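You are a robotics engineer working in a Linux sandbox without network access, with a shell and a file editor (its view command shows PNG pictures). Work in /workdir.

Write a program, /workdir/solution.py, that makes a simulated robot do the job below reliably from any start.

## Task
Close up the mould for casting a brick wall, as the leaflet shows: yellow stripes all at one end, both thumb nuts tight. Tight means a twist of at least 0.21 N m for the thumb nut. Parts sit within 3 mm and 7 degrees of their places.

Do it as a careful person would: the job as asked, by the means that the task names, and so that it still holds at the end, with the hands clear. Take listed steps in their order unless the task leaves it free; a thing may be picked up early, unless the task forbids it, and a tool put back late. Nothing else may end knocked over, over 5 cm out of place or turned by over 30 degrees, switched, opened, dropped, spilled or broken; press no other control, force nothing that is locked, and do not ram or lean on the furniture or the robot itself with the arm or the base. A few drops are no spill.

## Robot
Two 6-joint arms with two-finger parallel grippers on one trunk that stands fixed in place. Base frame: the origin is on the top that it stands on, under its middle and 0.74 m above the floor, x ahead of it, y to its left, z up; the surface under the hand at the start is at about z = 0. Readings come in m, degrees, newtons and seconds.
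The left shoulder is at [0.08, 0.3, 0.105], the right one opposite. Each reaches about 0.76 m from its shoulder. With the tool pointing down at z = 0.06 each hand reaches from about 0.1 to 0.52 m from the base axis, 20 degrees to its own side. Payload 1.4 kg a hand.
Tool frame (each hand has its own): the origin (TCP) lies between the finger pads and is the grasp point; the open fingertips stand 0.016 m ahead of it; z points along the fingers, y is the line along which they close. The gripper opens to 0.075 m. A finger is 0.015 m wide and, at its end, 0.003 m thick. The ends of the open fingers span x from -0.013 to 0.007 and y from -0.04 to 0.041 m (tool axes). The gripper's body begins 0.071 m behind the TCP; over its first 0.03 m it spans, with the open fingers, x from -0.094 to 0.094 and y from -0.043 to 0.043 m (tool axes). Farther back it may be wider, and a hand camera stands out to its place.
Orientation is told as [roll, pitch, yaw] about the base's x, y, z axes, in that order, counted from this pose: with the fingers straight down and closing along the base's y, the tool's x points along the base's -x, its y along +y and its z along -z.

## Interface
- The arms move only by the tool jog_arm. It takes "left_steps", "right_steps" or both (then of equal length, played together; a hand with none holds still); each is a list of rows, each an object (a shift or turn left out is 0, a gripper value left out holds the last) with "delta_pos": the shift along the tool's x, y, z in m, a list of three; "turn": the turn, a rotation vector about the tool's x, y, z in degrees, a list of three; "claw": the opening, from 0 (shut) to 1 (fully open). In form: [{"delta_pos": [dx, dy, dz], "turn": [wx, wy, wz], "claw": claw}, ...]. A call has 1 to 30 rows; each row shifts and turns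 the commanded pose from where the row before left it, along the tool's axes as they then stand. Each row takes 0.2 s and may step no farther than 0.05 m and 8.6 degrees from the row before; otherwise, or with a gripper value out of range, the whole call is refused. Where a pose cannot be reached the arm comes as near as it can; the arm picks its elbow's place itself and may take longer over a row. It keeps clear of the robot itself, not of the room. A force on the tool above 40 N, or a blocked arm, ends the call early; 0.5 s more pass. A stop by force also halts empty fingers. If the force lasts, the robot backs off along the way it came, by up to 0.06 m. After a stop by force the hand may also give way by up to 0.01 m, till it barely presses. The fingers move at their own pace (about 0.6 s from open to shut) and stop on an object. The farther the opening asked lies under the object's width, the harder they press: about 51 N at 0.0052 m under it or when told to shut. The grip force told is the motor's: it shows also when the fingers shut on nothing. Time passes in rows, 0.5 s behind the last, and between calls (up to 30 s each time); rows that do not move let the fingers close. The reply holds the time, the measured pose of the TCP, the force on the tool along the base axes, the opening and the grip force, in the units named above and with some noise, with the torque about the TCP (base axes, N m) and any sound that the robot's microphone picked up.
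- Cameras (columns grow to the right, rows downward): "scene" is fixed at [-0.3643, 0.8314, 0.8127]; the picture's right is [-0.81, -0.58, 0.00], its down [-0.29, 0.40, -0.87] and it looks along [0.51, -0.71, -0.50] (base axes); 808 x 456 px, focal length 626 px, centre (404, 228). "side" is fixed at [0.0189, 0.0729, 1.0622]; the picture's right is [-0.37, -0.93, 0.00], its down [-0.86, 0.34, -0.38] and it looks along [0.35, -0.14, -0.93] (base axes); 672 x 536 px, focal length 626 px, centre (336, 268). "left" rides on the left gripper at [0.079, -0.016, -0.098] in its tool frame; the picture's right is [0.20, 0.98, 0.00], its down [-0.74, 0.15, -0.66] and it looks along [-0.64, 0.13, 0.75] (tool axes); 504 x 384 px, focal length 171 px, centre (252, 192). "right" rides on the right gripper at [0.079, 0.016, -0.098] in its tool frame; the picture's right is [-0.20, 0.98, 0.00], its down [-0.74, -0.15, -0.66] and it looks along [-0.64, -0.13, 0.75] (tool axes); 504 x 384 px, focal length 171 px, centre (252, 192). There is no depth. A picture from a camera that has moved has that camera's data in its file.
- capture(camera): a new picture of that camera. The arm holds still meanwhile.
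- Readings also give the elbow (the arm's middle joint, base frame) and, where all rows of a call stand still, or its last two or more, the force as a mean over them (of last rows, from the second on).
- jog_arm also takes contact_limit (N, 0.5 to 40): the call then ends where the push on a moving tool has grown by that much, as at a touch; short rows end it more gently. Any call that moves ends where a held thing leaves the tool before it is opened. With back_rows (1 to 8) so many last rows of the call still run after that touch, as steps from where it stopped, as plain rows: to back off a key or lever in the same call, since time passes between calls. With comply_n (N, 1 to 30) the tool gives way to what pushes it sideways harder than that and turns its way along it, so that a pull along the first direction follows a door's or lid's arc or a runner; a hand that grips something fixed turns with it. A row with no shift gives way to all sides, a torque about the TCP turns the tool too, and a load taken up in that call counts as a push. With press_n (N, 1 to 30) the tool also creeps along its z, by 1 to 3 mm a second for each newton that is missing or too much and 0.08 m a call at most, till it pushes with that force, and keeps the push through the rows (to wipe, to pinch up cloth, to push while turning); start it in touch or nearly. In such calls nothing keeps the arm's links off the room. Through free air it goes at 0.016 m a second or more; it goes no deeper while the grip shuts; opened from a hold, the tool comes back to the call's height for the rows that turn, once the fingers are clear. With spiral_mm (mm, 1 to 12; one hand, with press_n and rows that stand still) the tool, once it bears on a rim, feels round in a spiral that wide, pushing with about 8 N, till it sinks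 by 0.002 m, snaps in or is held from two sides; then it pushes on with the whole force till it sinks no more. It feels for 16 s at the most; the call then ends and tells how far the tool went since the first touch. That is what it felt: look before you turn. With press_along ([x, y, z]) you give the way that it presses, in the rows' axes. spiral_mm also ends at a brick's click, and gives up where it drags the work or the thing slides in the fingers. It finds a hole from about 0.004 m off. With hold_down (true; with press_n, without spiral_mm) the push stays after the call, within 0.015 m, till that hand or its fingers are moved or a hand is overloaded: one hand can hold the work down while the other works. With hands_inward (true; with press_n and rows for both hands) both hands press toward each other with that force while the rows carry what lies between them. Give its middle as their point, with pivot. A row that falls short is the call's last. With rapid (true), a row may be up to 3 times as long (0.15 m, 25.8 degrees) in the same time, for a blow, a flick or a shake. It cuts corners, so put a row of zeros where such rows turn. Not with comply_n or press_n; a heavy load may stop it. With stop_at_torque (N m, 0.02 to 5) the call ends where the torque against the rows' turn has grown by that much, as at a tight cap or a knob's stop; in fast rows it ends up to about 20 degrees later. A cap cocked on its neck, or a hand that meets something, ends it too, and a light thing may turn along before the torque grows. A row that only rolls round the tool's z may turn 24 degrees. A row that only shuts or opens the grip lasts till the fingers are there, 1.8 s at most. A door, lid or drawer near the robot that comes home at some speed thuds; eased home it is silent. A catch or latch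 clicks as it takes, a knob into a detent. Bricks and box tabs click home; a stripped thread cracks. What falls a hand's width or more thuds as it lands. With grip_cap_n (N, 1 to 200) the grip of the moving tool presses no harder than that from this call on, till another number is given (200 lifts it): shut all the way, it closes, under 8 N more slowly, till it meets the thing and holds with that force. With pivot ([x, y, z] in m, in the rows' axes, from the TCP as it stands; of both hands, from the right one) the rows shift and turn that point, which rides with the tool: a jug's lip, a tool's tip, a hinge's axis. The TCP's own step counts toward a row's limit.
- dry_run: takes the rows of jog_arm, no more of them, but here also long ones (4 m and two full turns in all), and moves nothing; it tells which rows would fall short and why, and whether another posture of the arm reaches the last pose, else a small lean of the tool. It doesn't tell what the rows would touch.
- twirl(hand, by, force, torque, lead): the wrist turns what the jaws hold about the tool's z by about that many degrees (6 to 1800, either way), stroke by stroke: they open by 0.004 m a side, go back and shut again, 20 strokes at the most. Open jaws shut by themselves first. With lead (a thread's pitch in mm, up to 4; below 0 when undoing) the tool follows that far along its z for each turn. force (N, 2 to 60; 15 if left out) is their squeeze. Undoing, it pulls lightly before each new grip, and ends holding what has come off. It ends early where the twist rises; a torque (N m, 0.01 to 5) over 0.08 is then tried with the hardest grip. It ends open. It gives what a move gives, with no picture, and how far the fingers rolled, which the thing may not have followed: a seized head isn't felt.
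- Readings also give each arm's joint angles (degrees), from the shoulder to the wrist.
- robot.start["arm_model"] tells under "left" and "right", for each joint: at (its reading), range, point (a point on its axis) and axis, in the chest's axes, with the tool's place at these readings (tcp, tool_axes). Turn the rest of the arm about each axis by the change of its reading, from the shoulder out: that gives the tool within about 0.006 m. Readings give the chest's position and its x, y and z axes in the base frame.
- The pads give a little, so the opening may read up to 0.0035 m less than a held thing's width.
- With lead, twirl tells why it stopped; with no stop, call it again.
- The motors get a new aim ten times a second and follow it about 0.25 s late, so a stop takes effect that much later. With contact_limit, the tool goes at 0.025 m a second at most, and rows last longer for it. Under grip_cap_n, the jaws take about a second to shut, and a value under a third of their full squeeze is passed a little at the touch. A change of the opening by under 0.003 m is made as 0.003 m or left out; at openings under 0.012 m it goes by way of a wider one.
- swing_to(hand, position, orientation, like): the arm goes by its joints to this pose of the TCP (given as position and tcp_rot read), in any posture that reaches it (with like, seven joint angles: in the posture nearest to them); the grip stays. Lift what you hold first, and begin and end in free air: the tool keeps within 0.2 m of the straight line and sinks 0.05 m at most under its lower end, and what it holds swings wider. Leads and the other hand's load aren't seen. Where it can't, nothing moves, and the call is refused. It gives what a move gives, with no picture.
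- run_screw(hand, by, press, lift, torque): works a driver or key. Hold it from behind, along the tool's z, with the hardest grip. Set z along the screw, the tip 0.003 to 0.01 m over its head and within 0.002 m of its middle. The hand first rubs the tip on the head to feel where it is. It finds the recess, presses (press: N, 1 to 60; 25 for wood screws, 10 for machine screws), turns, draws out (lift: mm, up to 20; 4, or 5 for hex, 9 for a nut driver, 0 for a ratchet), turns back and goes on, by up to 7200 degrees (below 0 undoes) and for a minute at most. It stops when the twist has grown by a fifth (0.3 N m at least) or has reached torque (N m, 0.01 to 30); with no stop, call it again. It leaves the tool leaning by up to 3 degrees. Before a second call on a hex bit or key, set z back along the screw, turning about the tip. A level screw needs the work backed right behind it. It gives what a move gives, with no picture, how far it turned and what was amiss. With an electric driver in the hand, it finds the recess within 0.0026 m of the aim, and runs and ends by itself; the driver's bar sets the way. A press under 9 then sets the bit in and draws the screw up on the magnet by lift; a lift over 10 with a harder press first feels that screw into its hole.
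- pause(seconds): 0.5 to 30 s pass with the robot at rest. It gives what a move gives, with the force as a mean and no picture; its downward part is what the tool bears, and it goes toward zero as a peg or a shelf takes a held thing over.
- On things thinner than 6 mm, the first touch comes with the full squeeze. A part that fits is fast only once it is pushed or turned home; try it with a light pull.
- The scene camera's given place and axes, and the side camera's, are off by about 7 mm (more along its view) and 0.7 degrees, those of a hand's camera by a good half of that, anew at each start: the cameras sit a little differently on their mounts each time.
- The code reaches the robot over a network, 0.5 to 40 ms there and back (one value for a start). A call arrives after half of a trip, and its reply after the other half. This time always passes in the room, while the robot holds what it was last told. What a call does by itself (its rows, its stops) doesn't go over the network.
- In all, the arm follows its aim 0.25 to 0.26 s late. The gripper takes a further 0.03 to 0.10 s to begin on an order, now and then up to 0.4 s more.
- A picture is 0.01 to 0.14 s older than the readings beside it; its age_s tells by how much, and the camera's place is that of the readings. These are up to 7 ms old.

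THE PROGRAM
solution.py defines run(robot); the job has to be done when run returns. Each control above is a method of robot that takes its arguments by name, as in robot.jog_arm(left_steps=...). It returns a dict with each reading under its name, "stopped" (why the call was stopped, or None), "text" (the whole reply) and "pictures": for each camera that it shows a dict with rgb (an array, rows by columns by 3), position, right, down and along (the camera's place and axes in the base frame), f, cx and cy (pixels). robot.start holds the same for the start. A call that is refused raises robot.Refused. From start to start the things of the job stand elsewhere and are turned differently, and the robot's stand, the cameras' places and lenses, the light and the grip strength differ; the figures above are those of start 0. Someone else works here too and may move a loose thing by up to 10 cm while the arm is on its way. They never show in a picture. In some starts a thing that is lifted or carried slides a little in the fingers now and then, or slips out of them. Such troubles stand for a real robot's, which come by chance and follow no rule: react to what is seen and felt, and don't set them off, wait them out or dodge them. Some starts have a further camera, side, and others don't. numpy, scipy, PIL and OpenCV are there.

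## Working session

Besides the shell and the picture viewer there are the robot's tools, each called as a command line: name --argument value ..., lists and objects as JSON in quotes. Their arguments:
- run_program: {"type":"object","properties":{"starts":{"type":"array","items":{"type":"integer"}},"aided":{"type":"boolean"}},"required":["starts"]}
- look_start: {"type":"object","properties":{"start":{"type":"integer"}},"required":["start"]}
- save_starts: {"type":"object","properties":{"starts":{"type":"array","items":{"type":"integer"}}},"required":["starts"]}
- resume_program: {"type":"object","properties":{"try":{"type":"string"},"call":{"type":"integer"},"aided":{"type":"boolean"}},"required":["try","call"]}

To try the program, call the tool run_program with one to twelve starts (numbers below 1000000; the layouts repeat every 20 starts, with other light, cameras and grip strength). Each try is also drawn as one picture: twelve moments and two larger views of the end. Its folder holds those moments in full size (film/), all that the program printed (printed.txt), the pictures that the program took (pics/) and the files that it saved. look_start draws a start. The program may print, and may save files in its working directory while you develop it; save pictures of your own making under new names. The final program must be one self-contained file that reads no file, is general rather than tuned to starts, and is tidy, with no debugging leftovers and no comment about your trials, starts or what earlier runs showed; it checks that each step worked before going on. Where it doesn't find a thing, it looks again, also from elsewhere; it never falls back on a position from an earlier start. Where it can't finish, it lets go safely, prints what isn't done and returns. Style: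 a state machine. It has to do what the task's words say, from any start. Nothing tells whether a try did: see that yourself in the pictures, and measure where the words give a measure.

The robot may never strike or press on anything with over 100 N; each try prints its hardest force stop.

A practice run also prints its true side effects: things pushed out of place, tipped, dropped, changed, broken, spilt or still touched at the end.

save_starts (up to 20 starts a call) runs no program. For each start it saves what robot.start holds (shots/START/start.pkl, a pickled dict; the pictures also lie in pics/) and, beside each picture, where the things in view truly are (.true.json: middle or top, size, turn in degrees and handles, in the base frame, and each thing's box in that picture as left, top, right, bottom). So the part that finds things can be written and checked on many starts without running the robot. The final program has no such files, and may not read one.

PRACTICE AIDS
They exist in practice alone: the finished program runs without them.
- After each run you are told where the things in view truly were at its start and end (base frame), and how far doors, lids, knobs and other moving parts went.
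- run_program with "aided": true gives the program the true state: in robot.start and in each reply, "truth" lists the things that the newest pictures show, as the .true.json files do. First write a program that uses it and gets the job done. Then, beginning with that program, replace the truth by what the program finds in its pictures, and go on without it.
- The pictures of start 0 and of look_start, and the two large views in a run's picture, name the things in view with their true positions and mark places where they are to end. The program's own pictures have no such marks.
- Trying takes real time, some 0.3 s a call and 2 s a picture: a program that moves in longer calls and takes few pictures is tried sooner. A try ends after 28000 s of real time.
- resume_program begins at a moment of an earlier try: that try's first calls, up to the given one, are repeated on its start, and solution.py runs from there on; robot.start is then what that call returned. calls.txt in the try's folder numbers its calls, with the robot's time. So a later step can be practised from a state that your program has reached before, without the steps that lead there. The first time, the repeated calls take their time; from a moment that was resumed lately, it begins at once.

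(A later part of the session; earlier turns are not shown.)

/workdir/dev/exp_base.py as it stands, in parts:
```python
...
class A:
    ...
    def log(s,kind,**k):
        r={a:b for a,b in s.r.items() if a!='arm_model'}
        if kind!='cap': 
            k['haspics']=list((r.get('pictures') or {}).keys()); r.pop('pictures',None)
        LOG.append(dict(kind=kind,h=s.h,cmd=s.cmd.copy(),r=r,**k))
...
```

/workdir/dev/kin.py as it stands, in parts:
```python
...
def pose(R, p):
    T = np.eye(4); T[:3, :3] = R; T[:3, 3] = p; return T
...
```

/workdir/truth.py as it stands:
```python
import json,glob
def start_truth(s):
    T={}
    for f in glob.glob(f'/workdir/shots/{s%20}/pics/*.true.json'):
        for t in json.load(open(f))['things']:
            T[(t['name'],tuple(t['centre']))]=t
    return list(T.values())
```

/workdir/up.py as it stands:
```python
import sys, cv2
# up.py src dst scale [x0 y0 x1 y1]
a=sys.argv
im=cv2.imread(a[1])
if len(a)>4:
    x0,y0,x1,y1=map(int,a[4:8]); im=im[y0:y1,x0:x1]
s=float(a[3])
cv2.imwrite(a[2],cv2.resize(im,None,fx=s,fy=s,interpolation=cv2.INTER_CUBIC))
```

View /workdir/runs/004_start0/film.png

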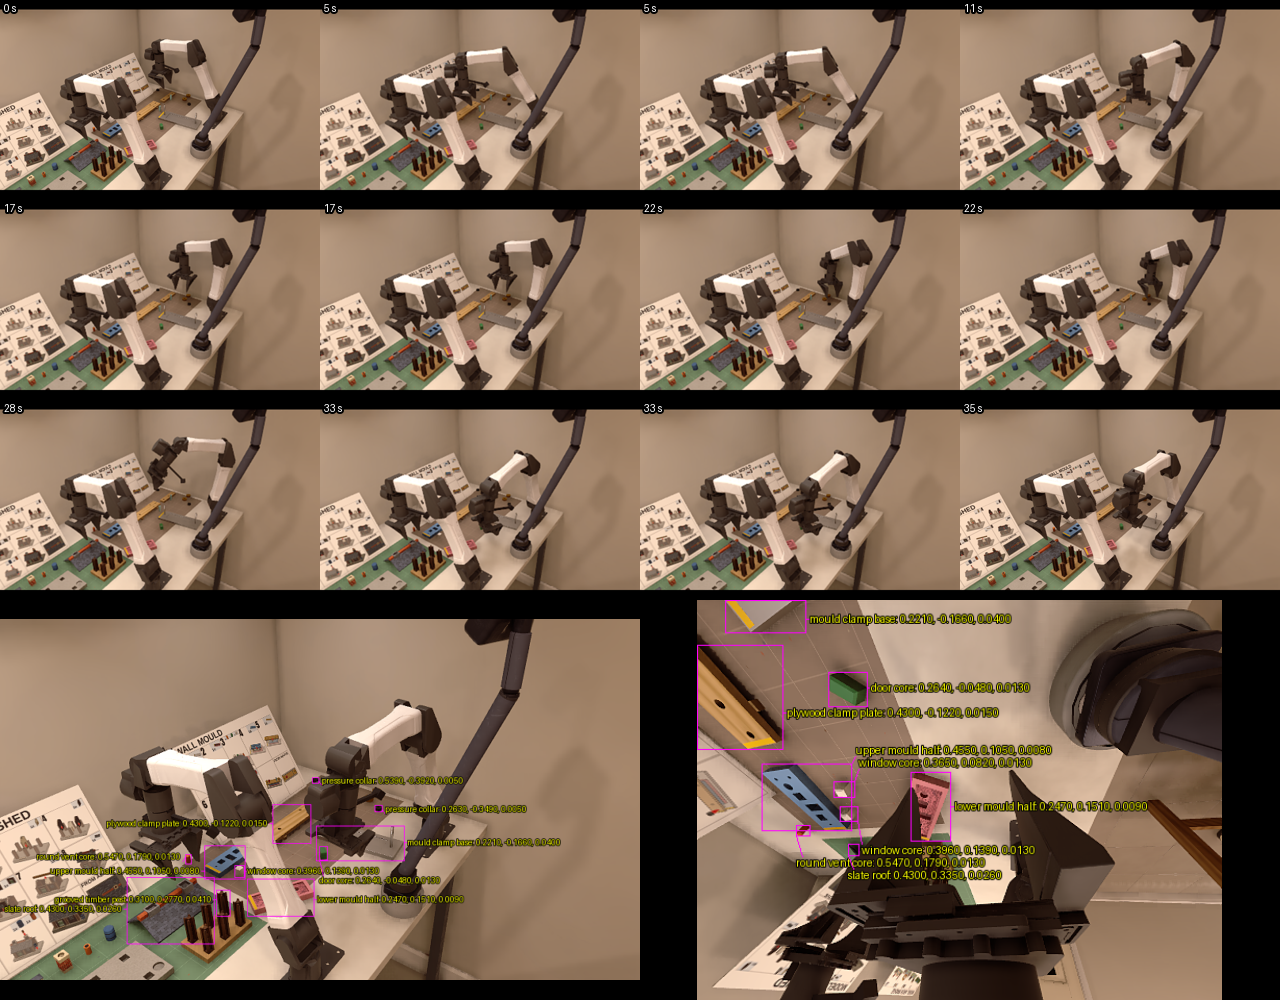

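```bash
cd /workdir; cat > mont.py <<'E'
import sys,cv2,numpy as np,os
# mont.py out cols scale files...
out,cols,sc=sys.argv[1],int(sys.argv[2]),float(sys.argv[3])
ims=[]
for f in sys.argv[4:]:
    im=cv2.imread(f); im=cv2.resize(im,None,fx=sc,fy=sc,interpolation=cv2.INTER_AREA if sc<1 else cv2.INTER_CUBIC)
    cv2.putText(im,os.path.basename(f)[:-4],(3,im.shape[0]-6),0,.5,(0,255,0),1); ims.append(im)
H=max(i.shape[0] for i in ims);W=max(i.shape[1] for i in ims)
ims=[cv2.copyMakeBorder(i,0,H-i.shape[0],0,W-i.shape[1],0) for i in ims]
while len(ims)%cols: ims.append(np.zeros_like(ims[0]))
cv2.imwrite(out,np.vstack([np.hstack(ims[i:i+cols]) for i in range(0,len(ims),cols)]))
E
python3 mont.py v/a.png 4 1 $(ls runs/004_start0/pics/*right.png | sed -n 2,17p); head -60 runs/004_start0/printed.txt | tail -32
```

```text
      [0.3 0.6 0.8] 3.1
(0.36, -0.2, 0.12, 0, 0) [-0.2  1.3  0.6] [ 0.0946  0.0761 -0.2208  0.1841 -0.2201  0.1947] [-1.0, -0.5, -1.1] 4.2
      [-0.2  1.3  0.6] 4.2
(0.36, -0.1, 0.12, 20, 0) [-0.2  0.   0.7] [-0.0465 -0.0577 -0.0716  0.108  -0.0977  0.1536] [-2.7, -1.3, -0.5] 5.4
      [-0.2  0.   0.7] 5.4
skip (0.33, -0.0, 0.11, 40, 0)
(0.28, -0.13, 0.12, 0, 0) [-0.9 -0.4 -0.2] [ 0.0994  0.1878 -0.12    0.3467  0.0905 -0.101 ] [2.0, 0.8, 0.5] 6.5
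      [-0.9 -0.4 -0.2] 6.5
(0.22, -0.15, 0.13, 60, 0) [ 0.9  0.4 -0.6] [-0.1444  0.1215  0.0023 -0.2209 -0.024   0.1556] [0.1, 1.0, 1.0] 8.6
      [ 0.9  0.4 -0.6] 8.6
(0.22, -0.15, 0.13, 120, 0) [0.1 0.4 0.2] [-0.042   0.0781 -0.1289  0.0103 -0.0914  0.158 ] [0.8, -0.1, -0.5] 10.8
      [0.1 0.4 0.2] 10.8
(0.3, -0.15, 0.13, -45, 0) [-0.7 -0.1 -0.3] [ 0.1691 -0.3726  0.4234 -0.3466  0.2061 -0.1319] [-1.3, -0.9, -0.6] 15.5
      [-0.7 -0.1 -0.3] 15.5
(0.3, -0.3, 0.13, -90, 0) [-0.7  0.3  0.3] [ 0.2513 -0.1611  0.0229  0.0839  0.295  -0.0488] [1.4, -1.2, 0.6] 17.2
      [-0.7  0.3  0.3] 17.2
(0.3, -0.35, 0.06, 0, 0) [-0.2 -0.4  0.2] [-0.0412 -0.1498  0.1003 -0.0825  0.1805  0.3587] [-1.0, -0.3, 0.1] 20.2
      [-0.2 -0.4  0.2] 20.2
(0.25, -0.38, 0.06, -30, 0) [3.3 2.2 0.5] [ 0.1987  0.1839 -0.3165 -0.1672 -1.3821 -1.8001] [2.7, 5.5, 2.4] 21.5
      [3.3 2.2 0.5] 21.5
STOP stopped in row 3 (right hand): the arm was blocked (forearm on something outside); the commanded pose is now the measured one
(0.18, -0.42, 0.08, -60, 0) [ 72.5  48.4 -14.3] [21.0156  7.5048 -2.8222 -6.0208 -7.5481 -9.3626] [1.4, 2.5, 0.5] 22.5
      [ 72.5  48.4 -14.3] 22.5
(0.3, -0.3, 0.12, 0, 0) [-6.6 85.   3.8] [19.0797 -3.6921  2.1347 -4.2639 -3.9372 -9.6822] [-0.7, -0.7, -0.8] 24.6
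      [-6.6 85.   3.8] 24.6
(0.3, -0.2, 0.25, 0, -20) [-65.3  59.2   7.9] [ 18.3611 -10.6181   8.2447  -5.3828  -4.6228 -10.0013] [0.3, -0.6, 0.1] 26.2
      [-65.3  59.2   7.9] 26.2
(0.4, -0.2, 0.22, 0, -35) [-76.5 110.3  19.1] [19.9127 -9.1036  6.7721 -5.2236 -6.6692 -6.5985] [-1.5, -0.7, -0.6] 27.6
      [-76.5 110.3  19.1] 27.6
(0.42, -0.3, 0.2, 0, -35) [-29.1 134.1  16.4] [18.6279 -4.6971  3.1979 -3.808  -9.0293 -6.2361] [0.3, 0.8, 0.9] 28.7
      [-29.1 134.1  16.4] 28.7
(0.3, -0.1, 0.25, 30, -20) [-114.1   46.1   11.7] [ 23.6515 -13.3286  12.0795  -5.634   -0.7869  -6.0688] [0.0, -0.5, -1.0] 30.9
```

View /workdir/v/a.png

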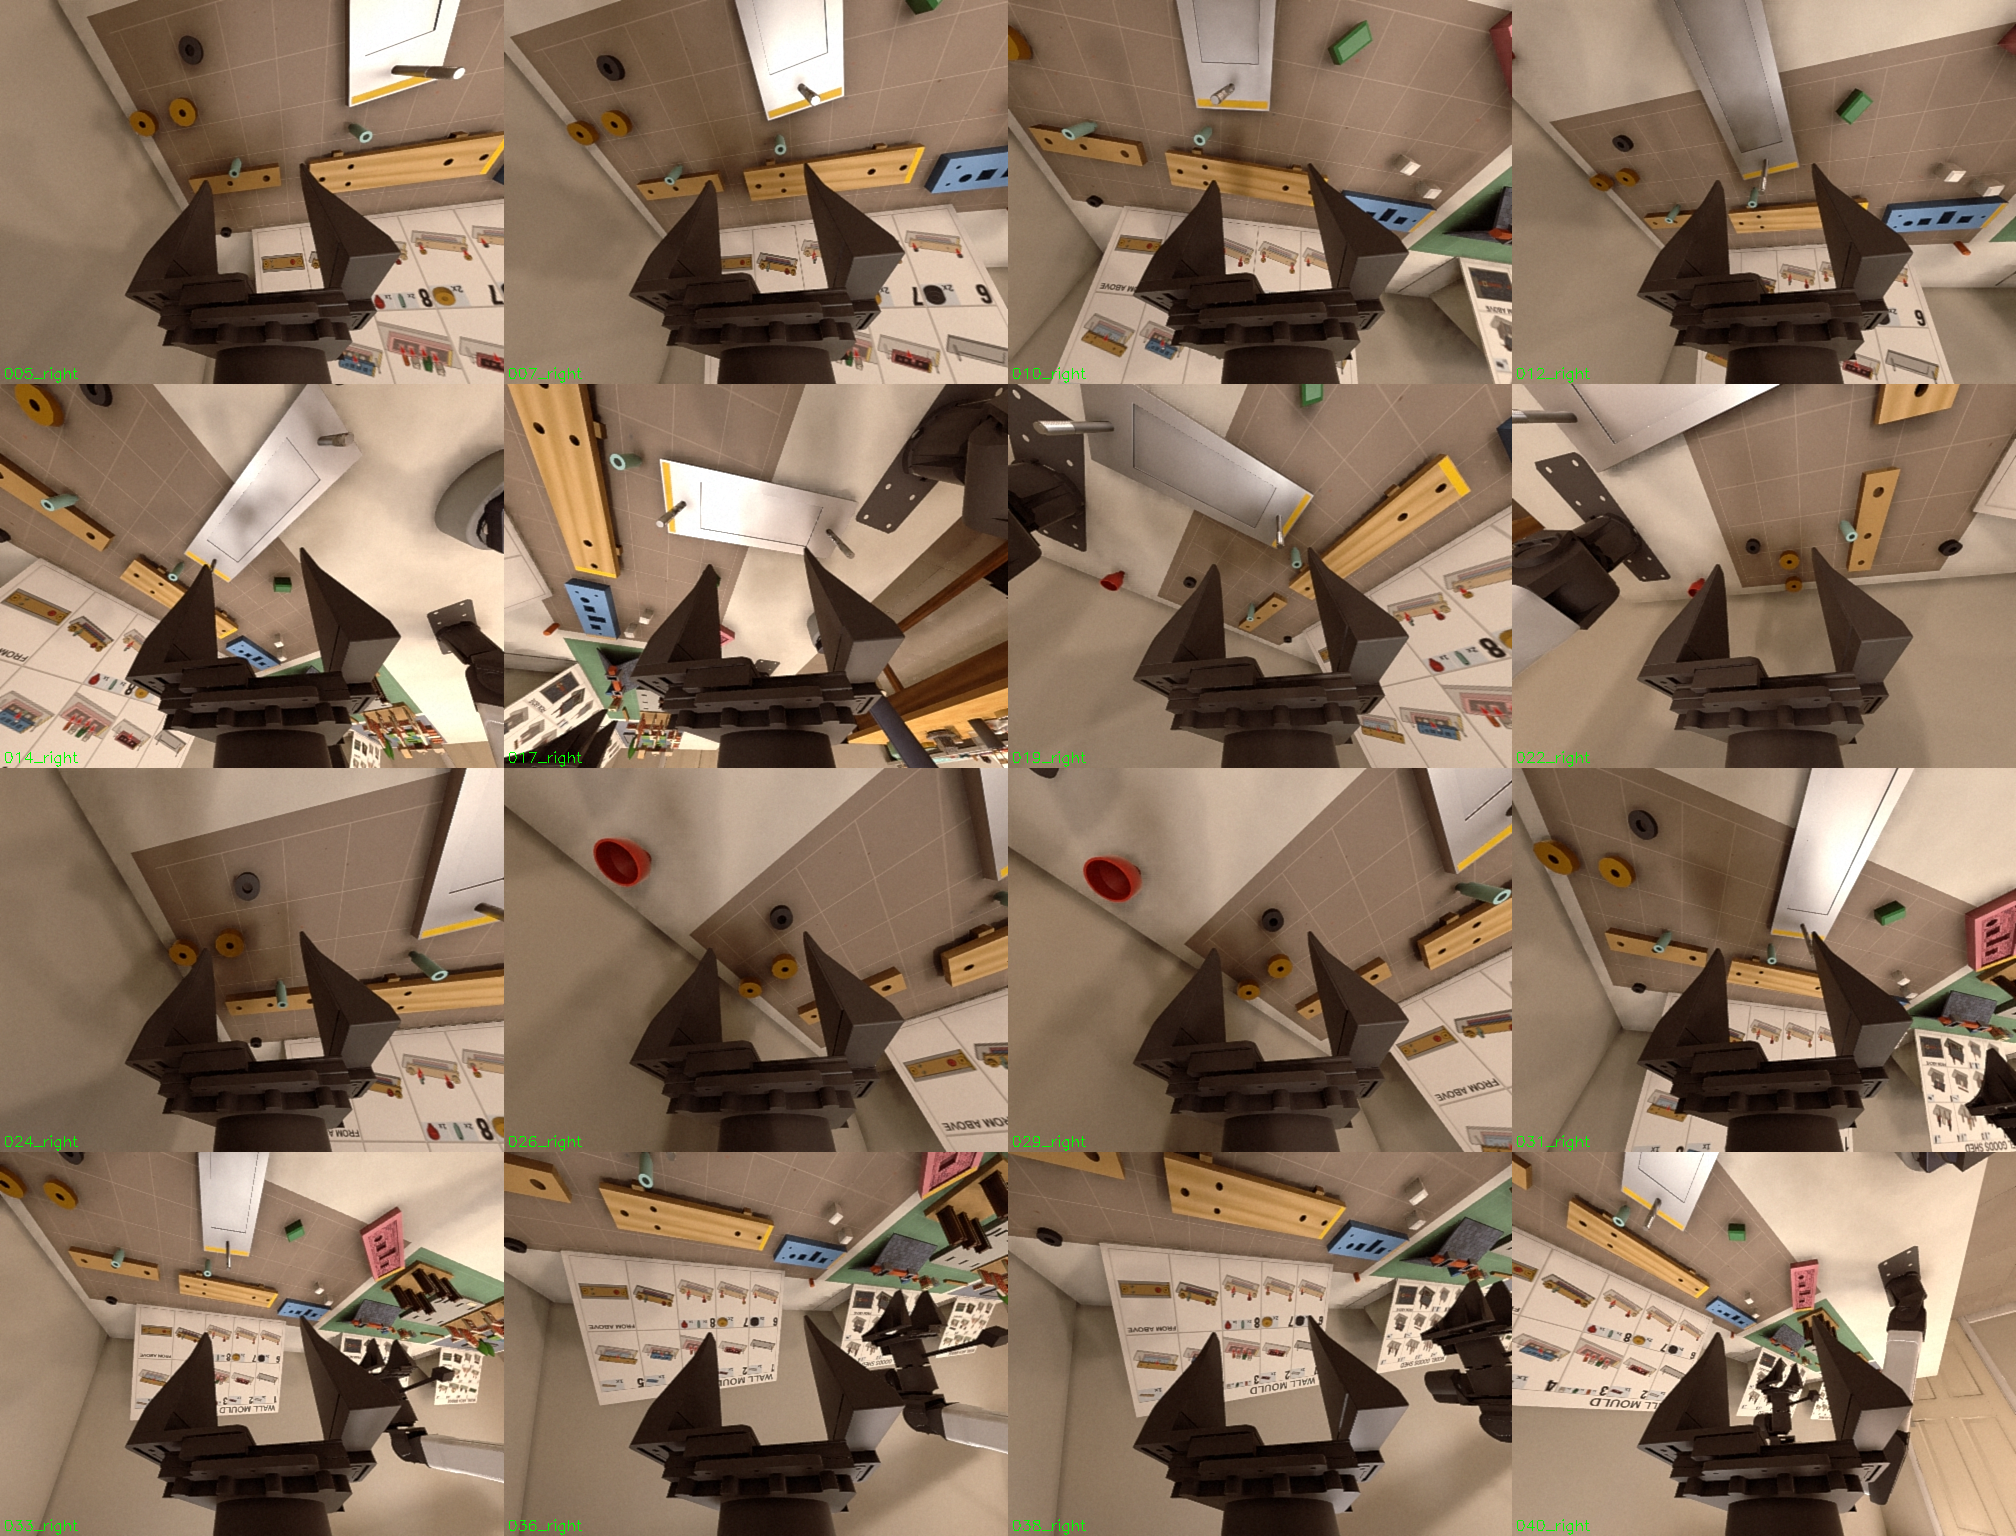

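```bash
cd /workdir; python3 up.py runs/004_start0/pics/024_right.png v/a.png 3.5; python3 up.py runs/004_start0/pics/017_right.png v/b.png 5 80 30 400 220
```

```text
(no output)
```

View /workdir/v/a.png

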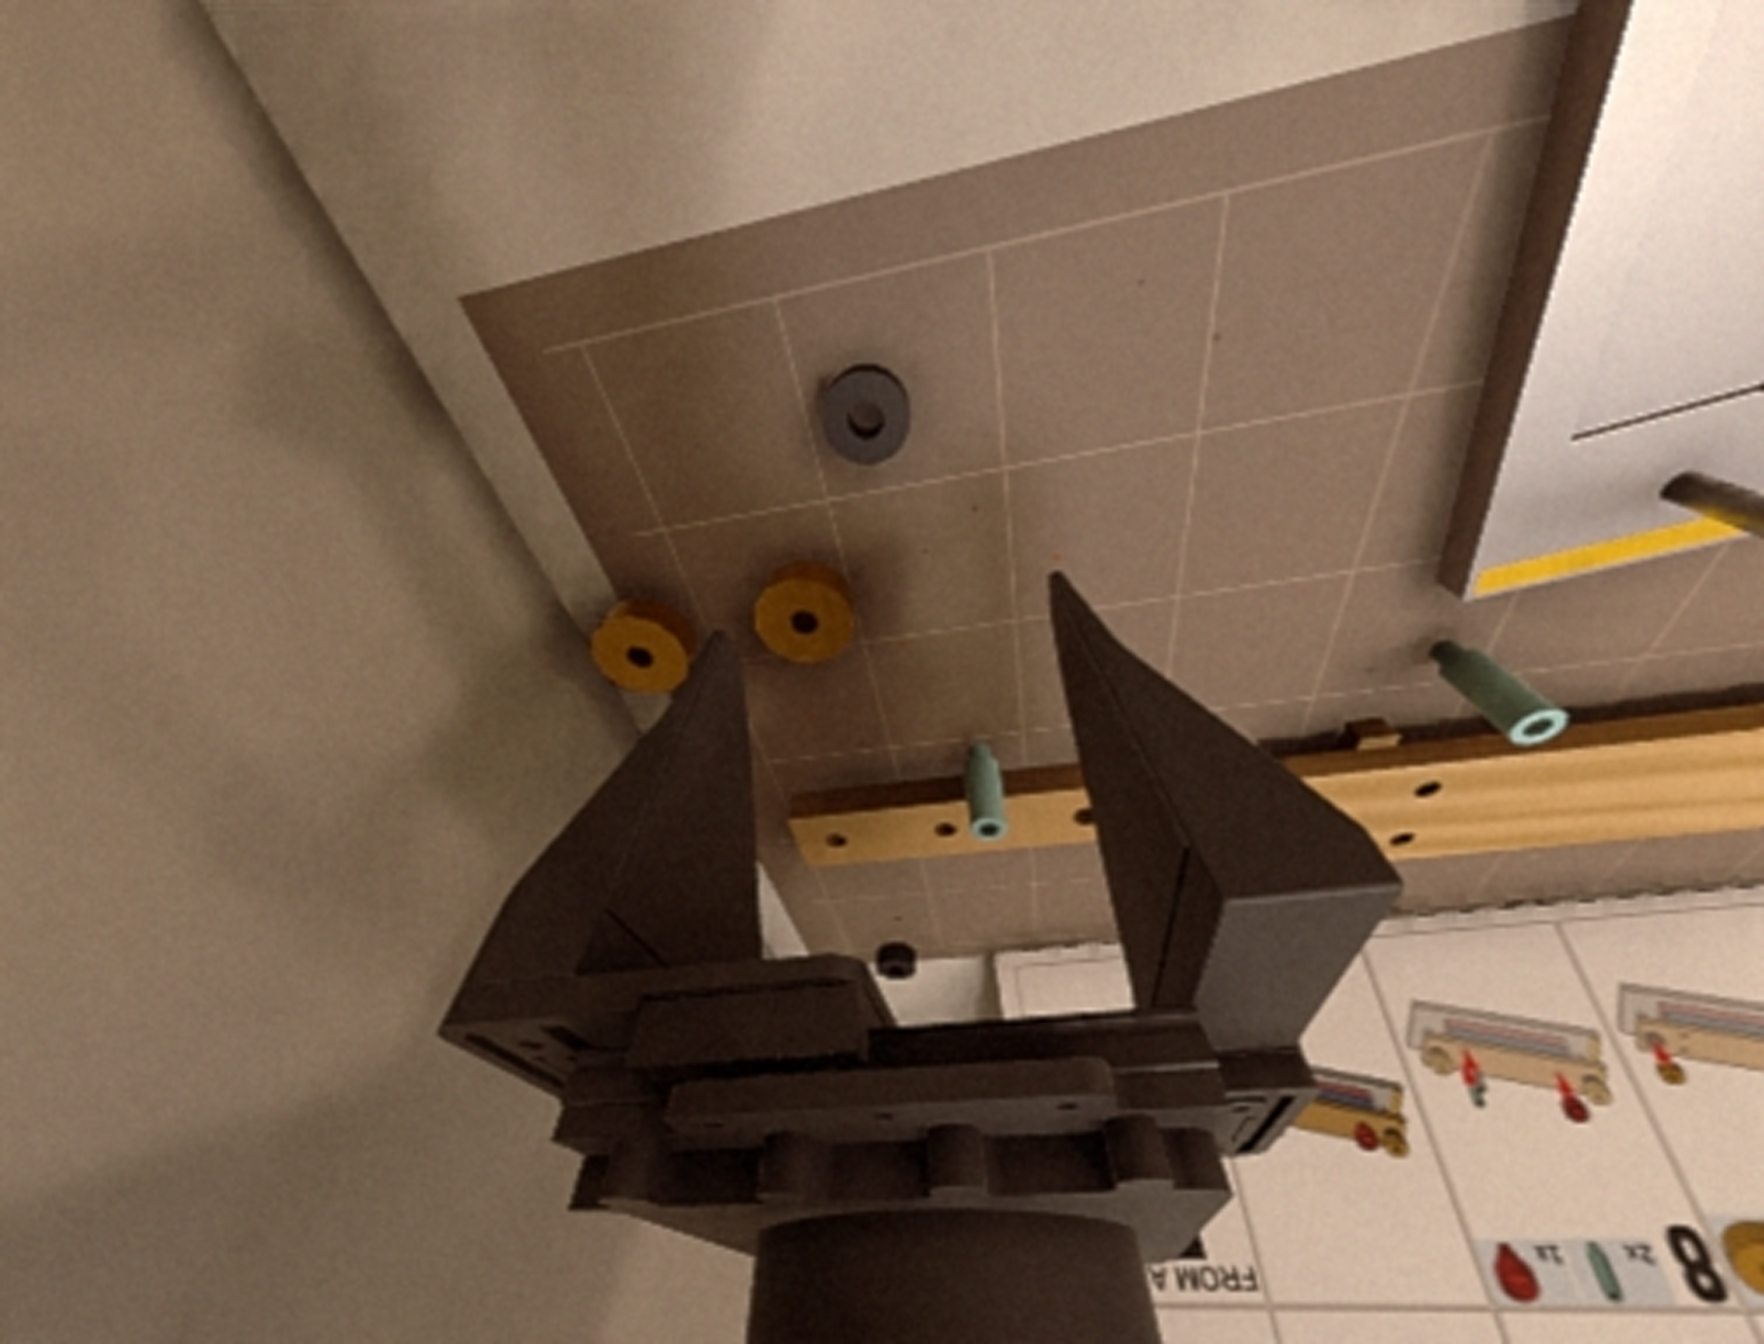

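View /workdir/v/b.png

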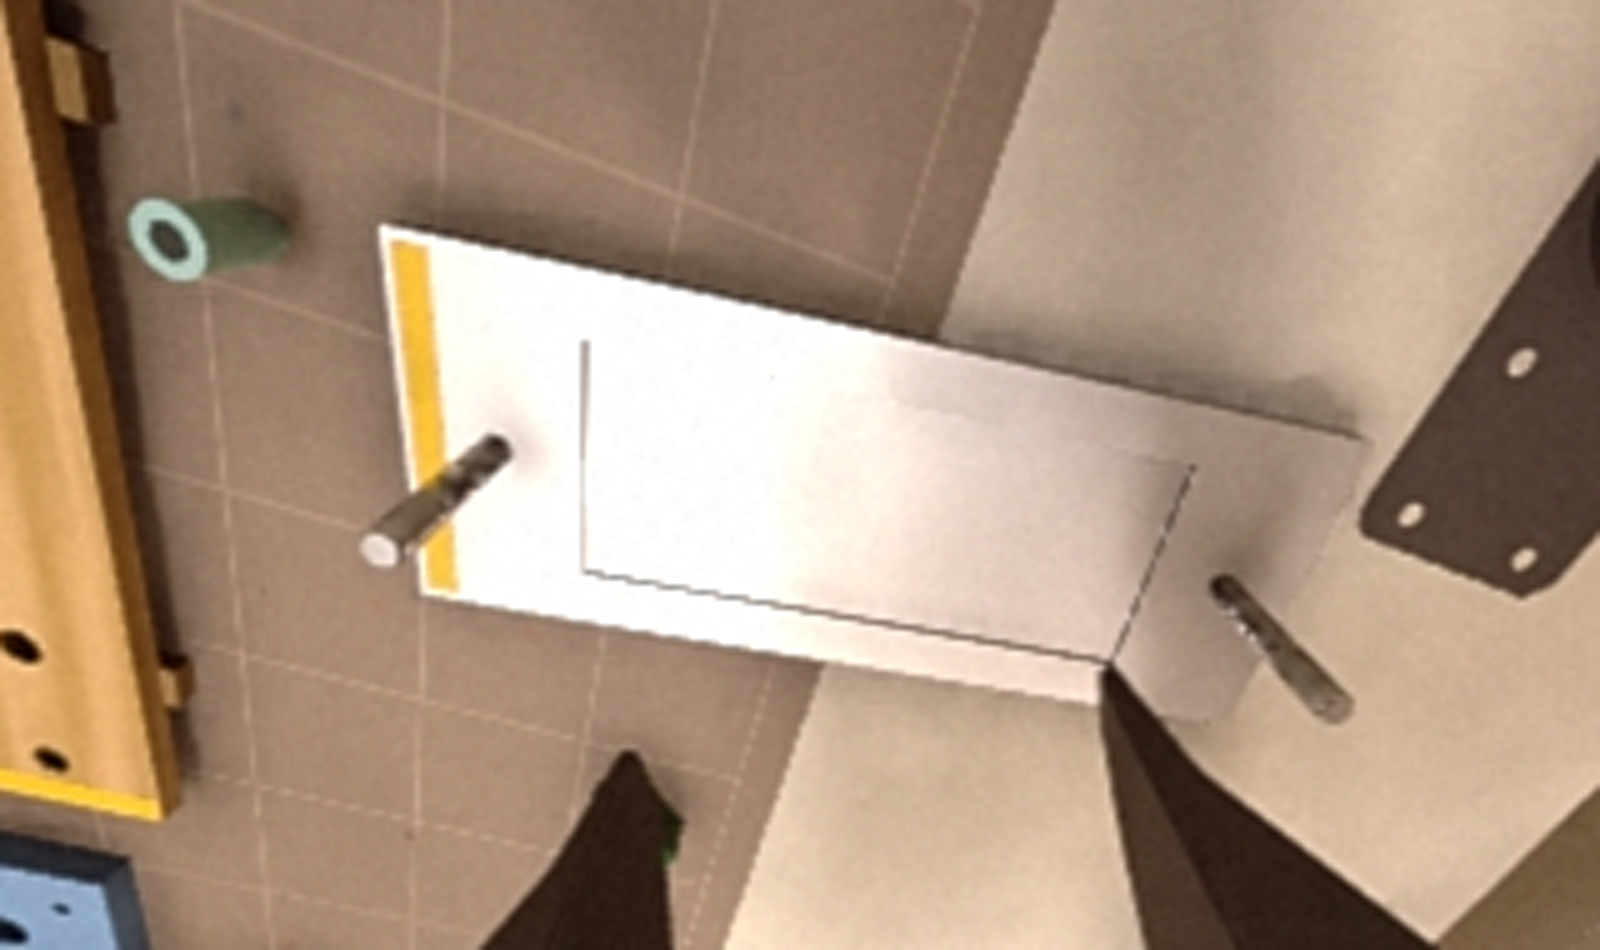

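```bash
cd /workdir; cat > dev/tools.py <<'E'
import cv2, json
from kin import *
def cam_of(p):
    R=np.array([p['right'],p['down'],p['along']]).T
    u,_,vt=np.linalg.svd(R); return pose(u@vt,p['position'])
def project(C,p,X):
    Y=(np.asarray(X)-C[:3,3])@C[:3,:3]
    return np.stack([p['cx']-.5+p['f']*Y[...,0]/Y[...,2],p['cy']-.5+p['f']*Y[...,1]/Y[...,2]],-1),Y[...,2]
def rectify(p,C,x0,x1,y0,y1,res,z=0):
    xs=np.arange(x1,x0,-res);ys=np.arange(y1,y0,-res)
    X=np.stack([*np.meshgrid(xs,ys,indexing='ij'),np.full((len(xs),len(ys)),z)],-1)
    uv,d=project(C,p,X); uv[d<0.01]=-100
    return cv2.remap(p['rgb'],uv.astype(np.float32),None,cv2.INTER_CUBIC)
def caps(run):
    return [e for e in pickle.load(open(f'/workdir/runs/{run}/log.pkl','rb')) if e['kind']=='cap']
def show(name,im): cv2.imwrite(f'/workdir/v/{name}.png',np.ascontiguousarray(im[...,::-1]))
E
cd dev; python3 - <<'E'
from tools import *
st=pickle.load(open('../shots/0/start.pkl','rb'))
p=st['pictures']['side']
ims=[rectify(p,cam_of(p),-0.1,0.7,-0.6,0.4,0.001)]
L=caps('004_start0')
for i in (1,5,7):
    p=L[i]['r']['pictures']['right']; ims.append(rectify(p,cam_of(p),-0.1,0.7,-0.6,0.4,0.001))
for im in ims:
    for k in range(0,1000,100):
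        cv2.putText(im,'%d'%(400-k),(k,12),0,.4,(0,255,0)); cv2.putText(im,'%d'%(700-k),(0,k+4),0,.4,(0,255,0))
        for j in range(0,800,100): cv2.drawMarker(im,(k,j),(0,255,0),0,7)
show('a',np.vstack([np.hstack(ims[:2]),np.hstack(ims[2:])]))
print([round(e['real'],2) for e in pickle.load(open(f'/workdir/runs/004_start0/log.pkl','rb'))], L[0]['keys'])
E
```

```text
[0.47, 0.41, 0.41, 0.53, 0.7, 0.65, 0.29, 0.67, 0.44, 0.59, 0.31, 1.05, 0.51, 1.14, 0.99, 2.39, 0.31, 1.01, 0.46, 1.49, 0.38, 0.78, 0.31, 0.65, 0.43, 1.15, 0.37, 0.87, 0.32, 0.75, 0.42, 0.61, 0.28, 1.13, 0.37, 0.79, 0.32, 0.52, 0.4, 0.6, 0.3, 0.37, 0.26] ['stopped', 'text', 'taken', 'truth', 'pictures']
```

View /workdir/v/a.png

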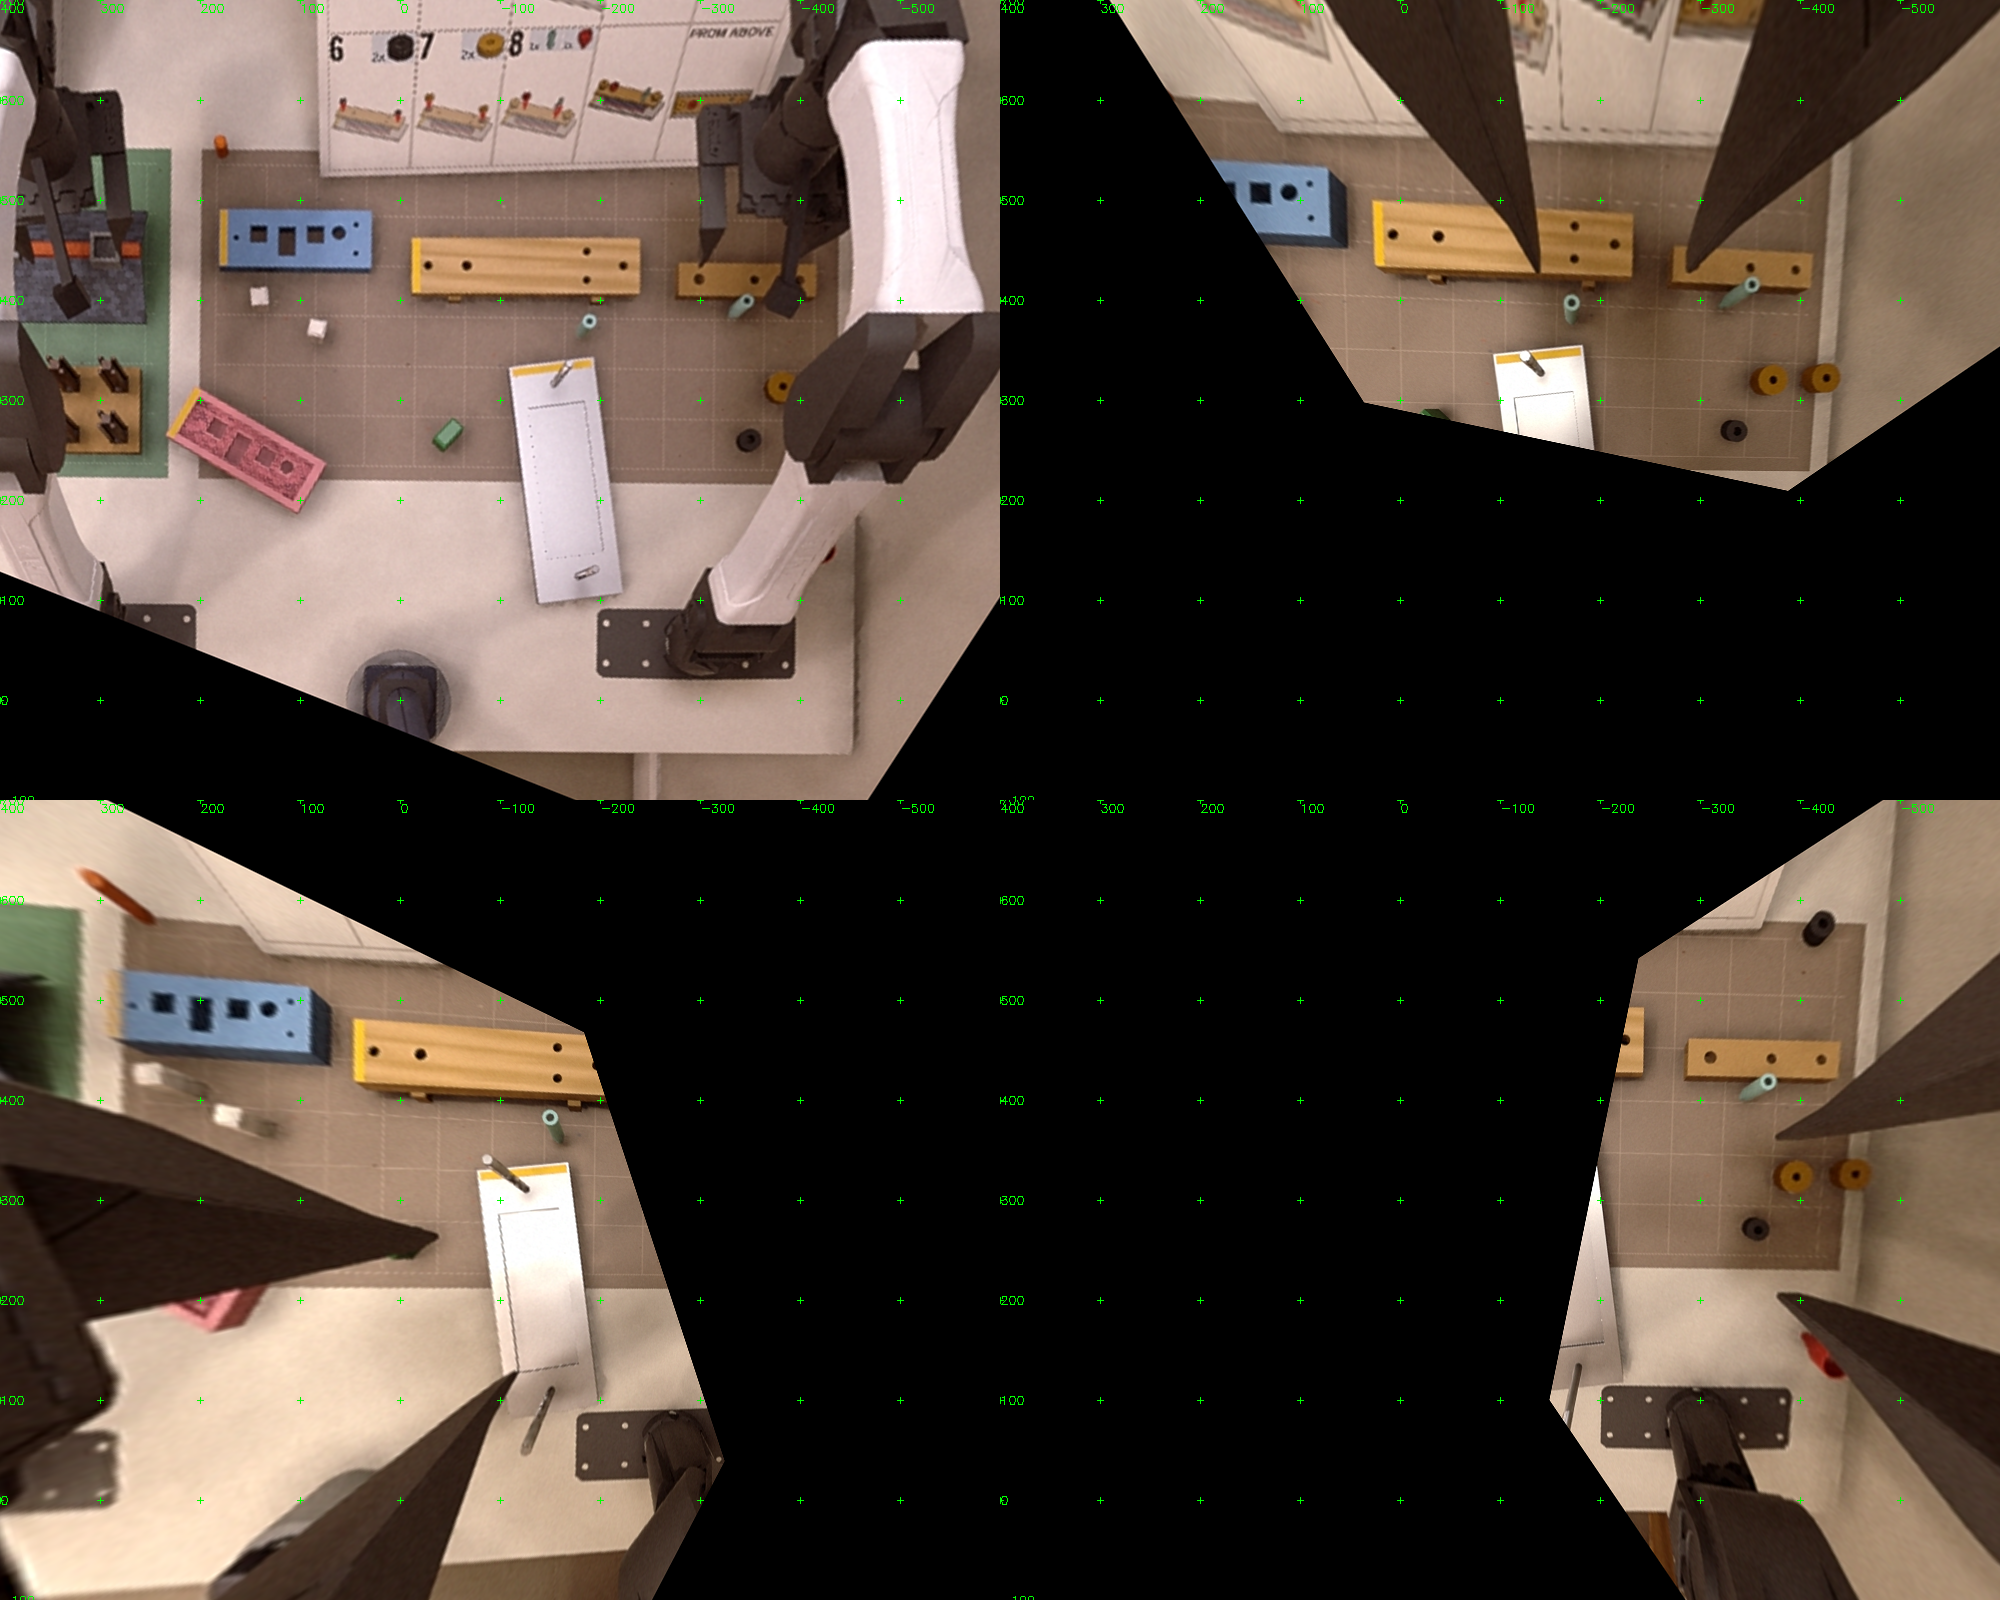

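```bash
cd /workdir/dev; python3 - <<'E'
from tools import *
import sys; sys.path.insert(0,'..')
from truth import *
ims=[]
for s in range(20):
    st=pickle.load(open(f'../shots/{s}/start.pkl','rb'))
    pl=[t for t in start_truth(s) if t['name'].startswith('ply')][0]['centre']
    ox,oy=round((pl[0]-.43)/.05)*.05,round((pl[1]+.125)/.05)*.05
    p=max((st['pictures'][c] for c in('scene','side')),key=lambda p:-p['along'][2])
    im=rectify(p,cam_of(p),-0.1+ox,0.7+ox,-0.6+oy,0.4+oy,0.002)
    for x in(.22,.55):
        for y in(.2,-.44): cv2.drawMarker(im,(int((.4-y)*500),int((.7-x)*500)),(0,255,0),0,9)
    cv2.putText(im,f'{s} {ox:.2f} {oy:.2f}',(3,15),0,.5,(0,255,0))
    ims.append(im[:400,:500])
show('a',np.vstack([np.hstack(ims[i:i+4]) for i in range(0,20,4)]))
E
```

```text
(no output)
```

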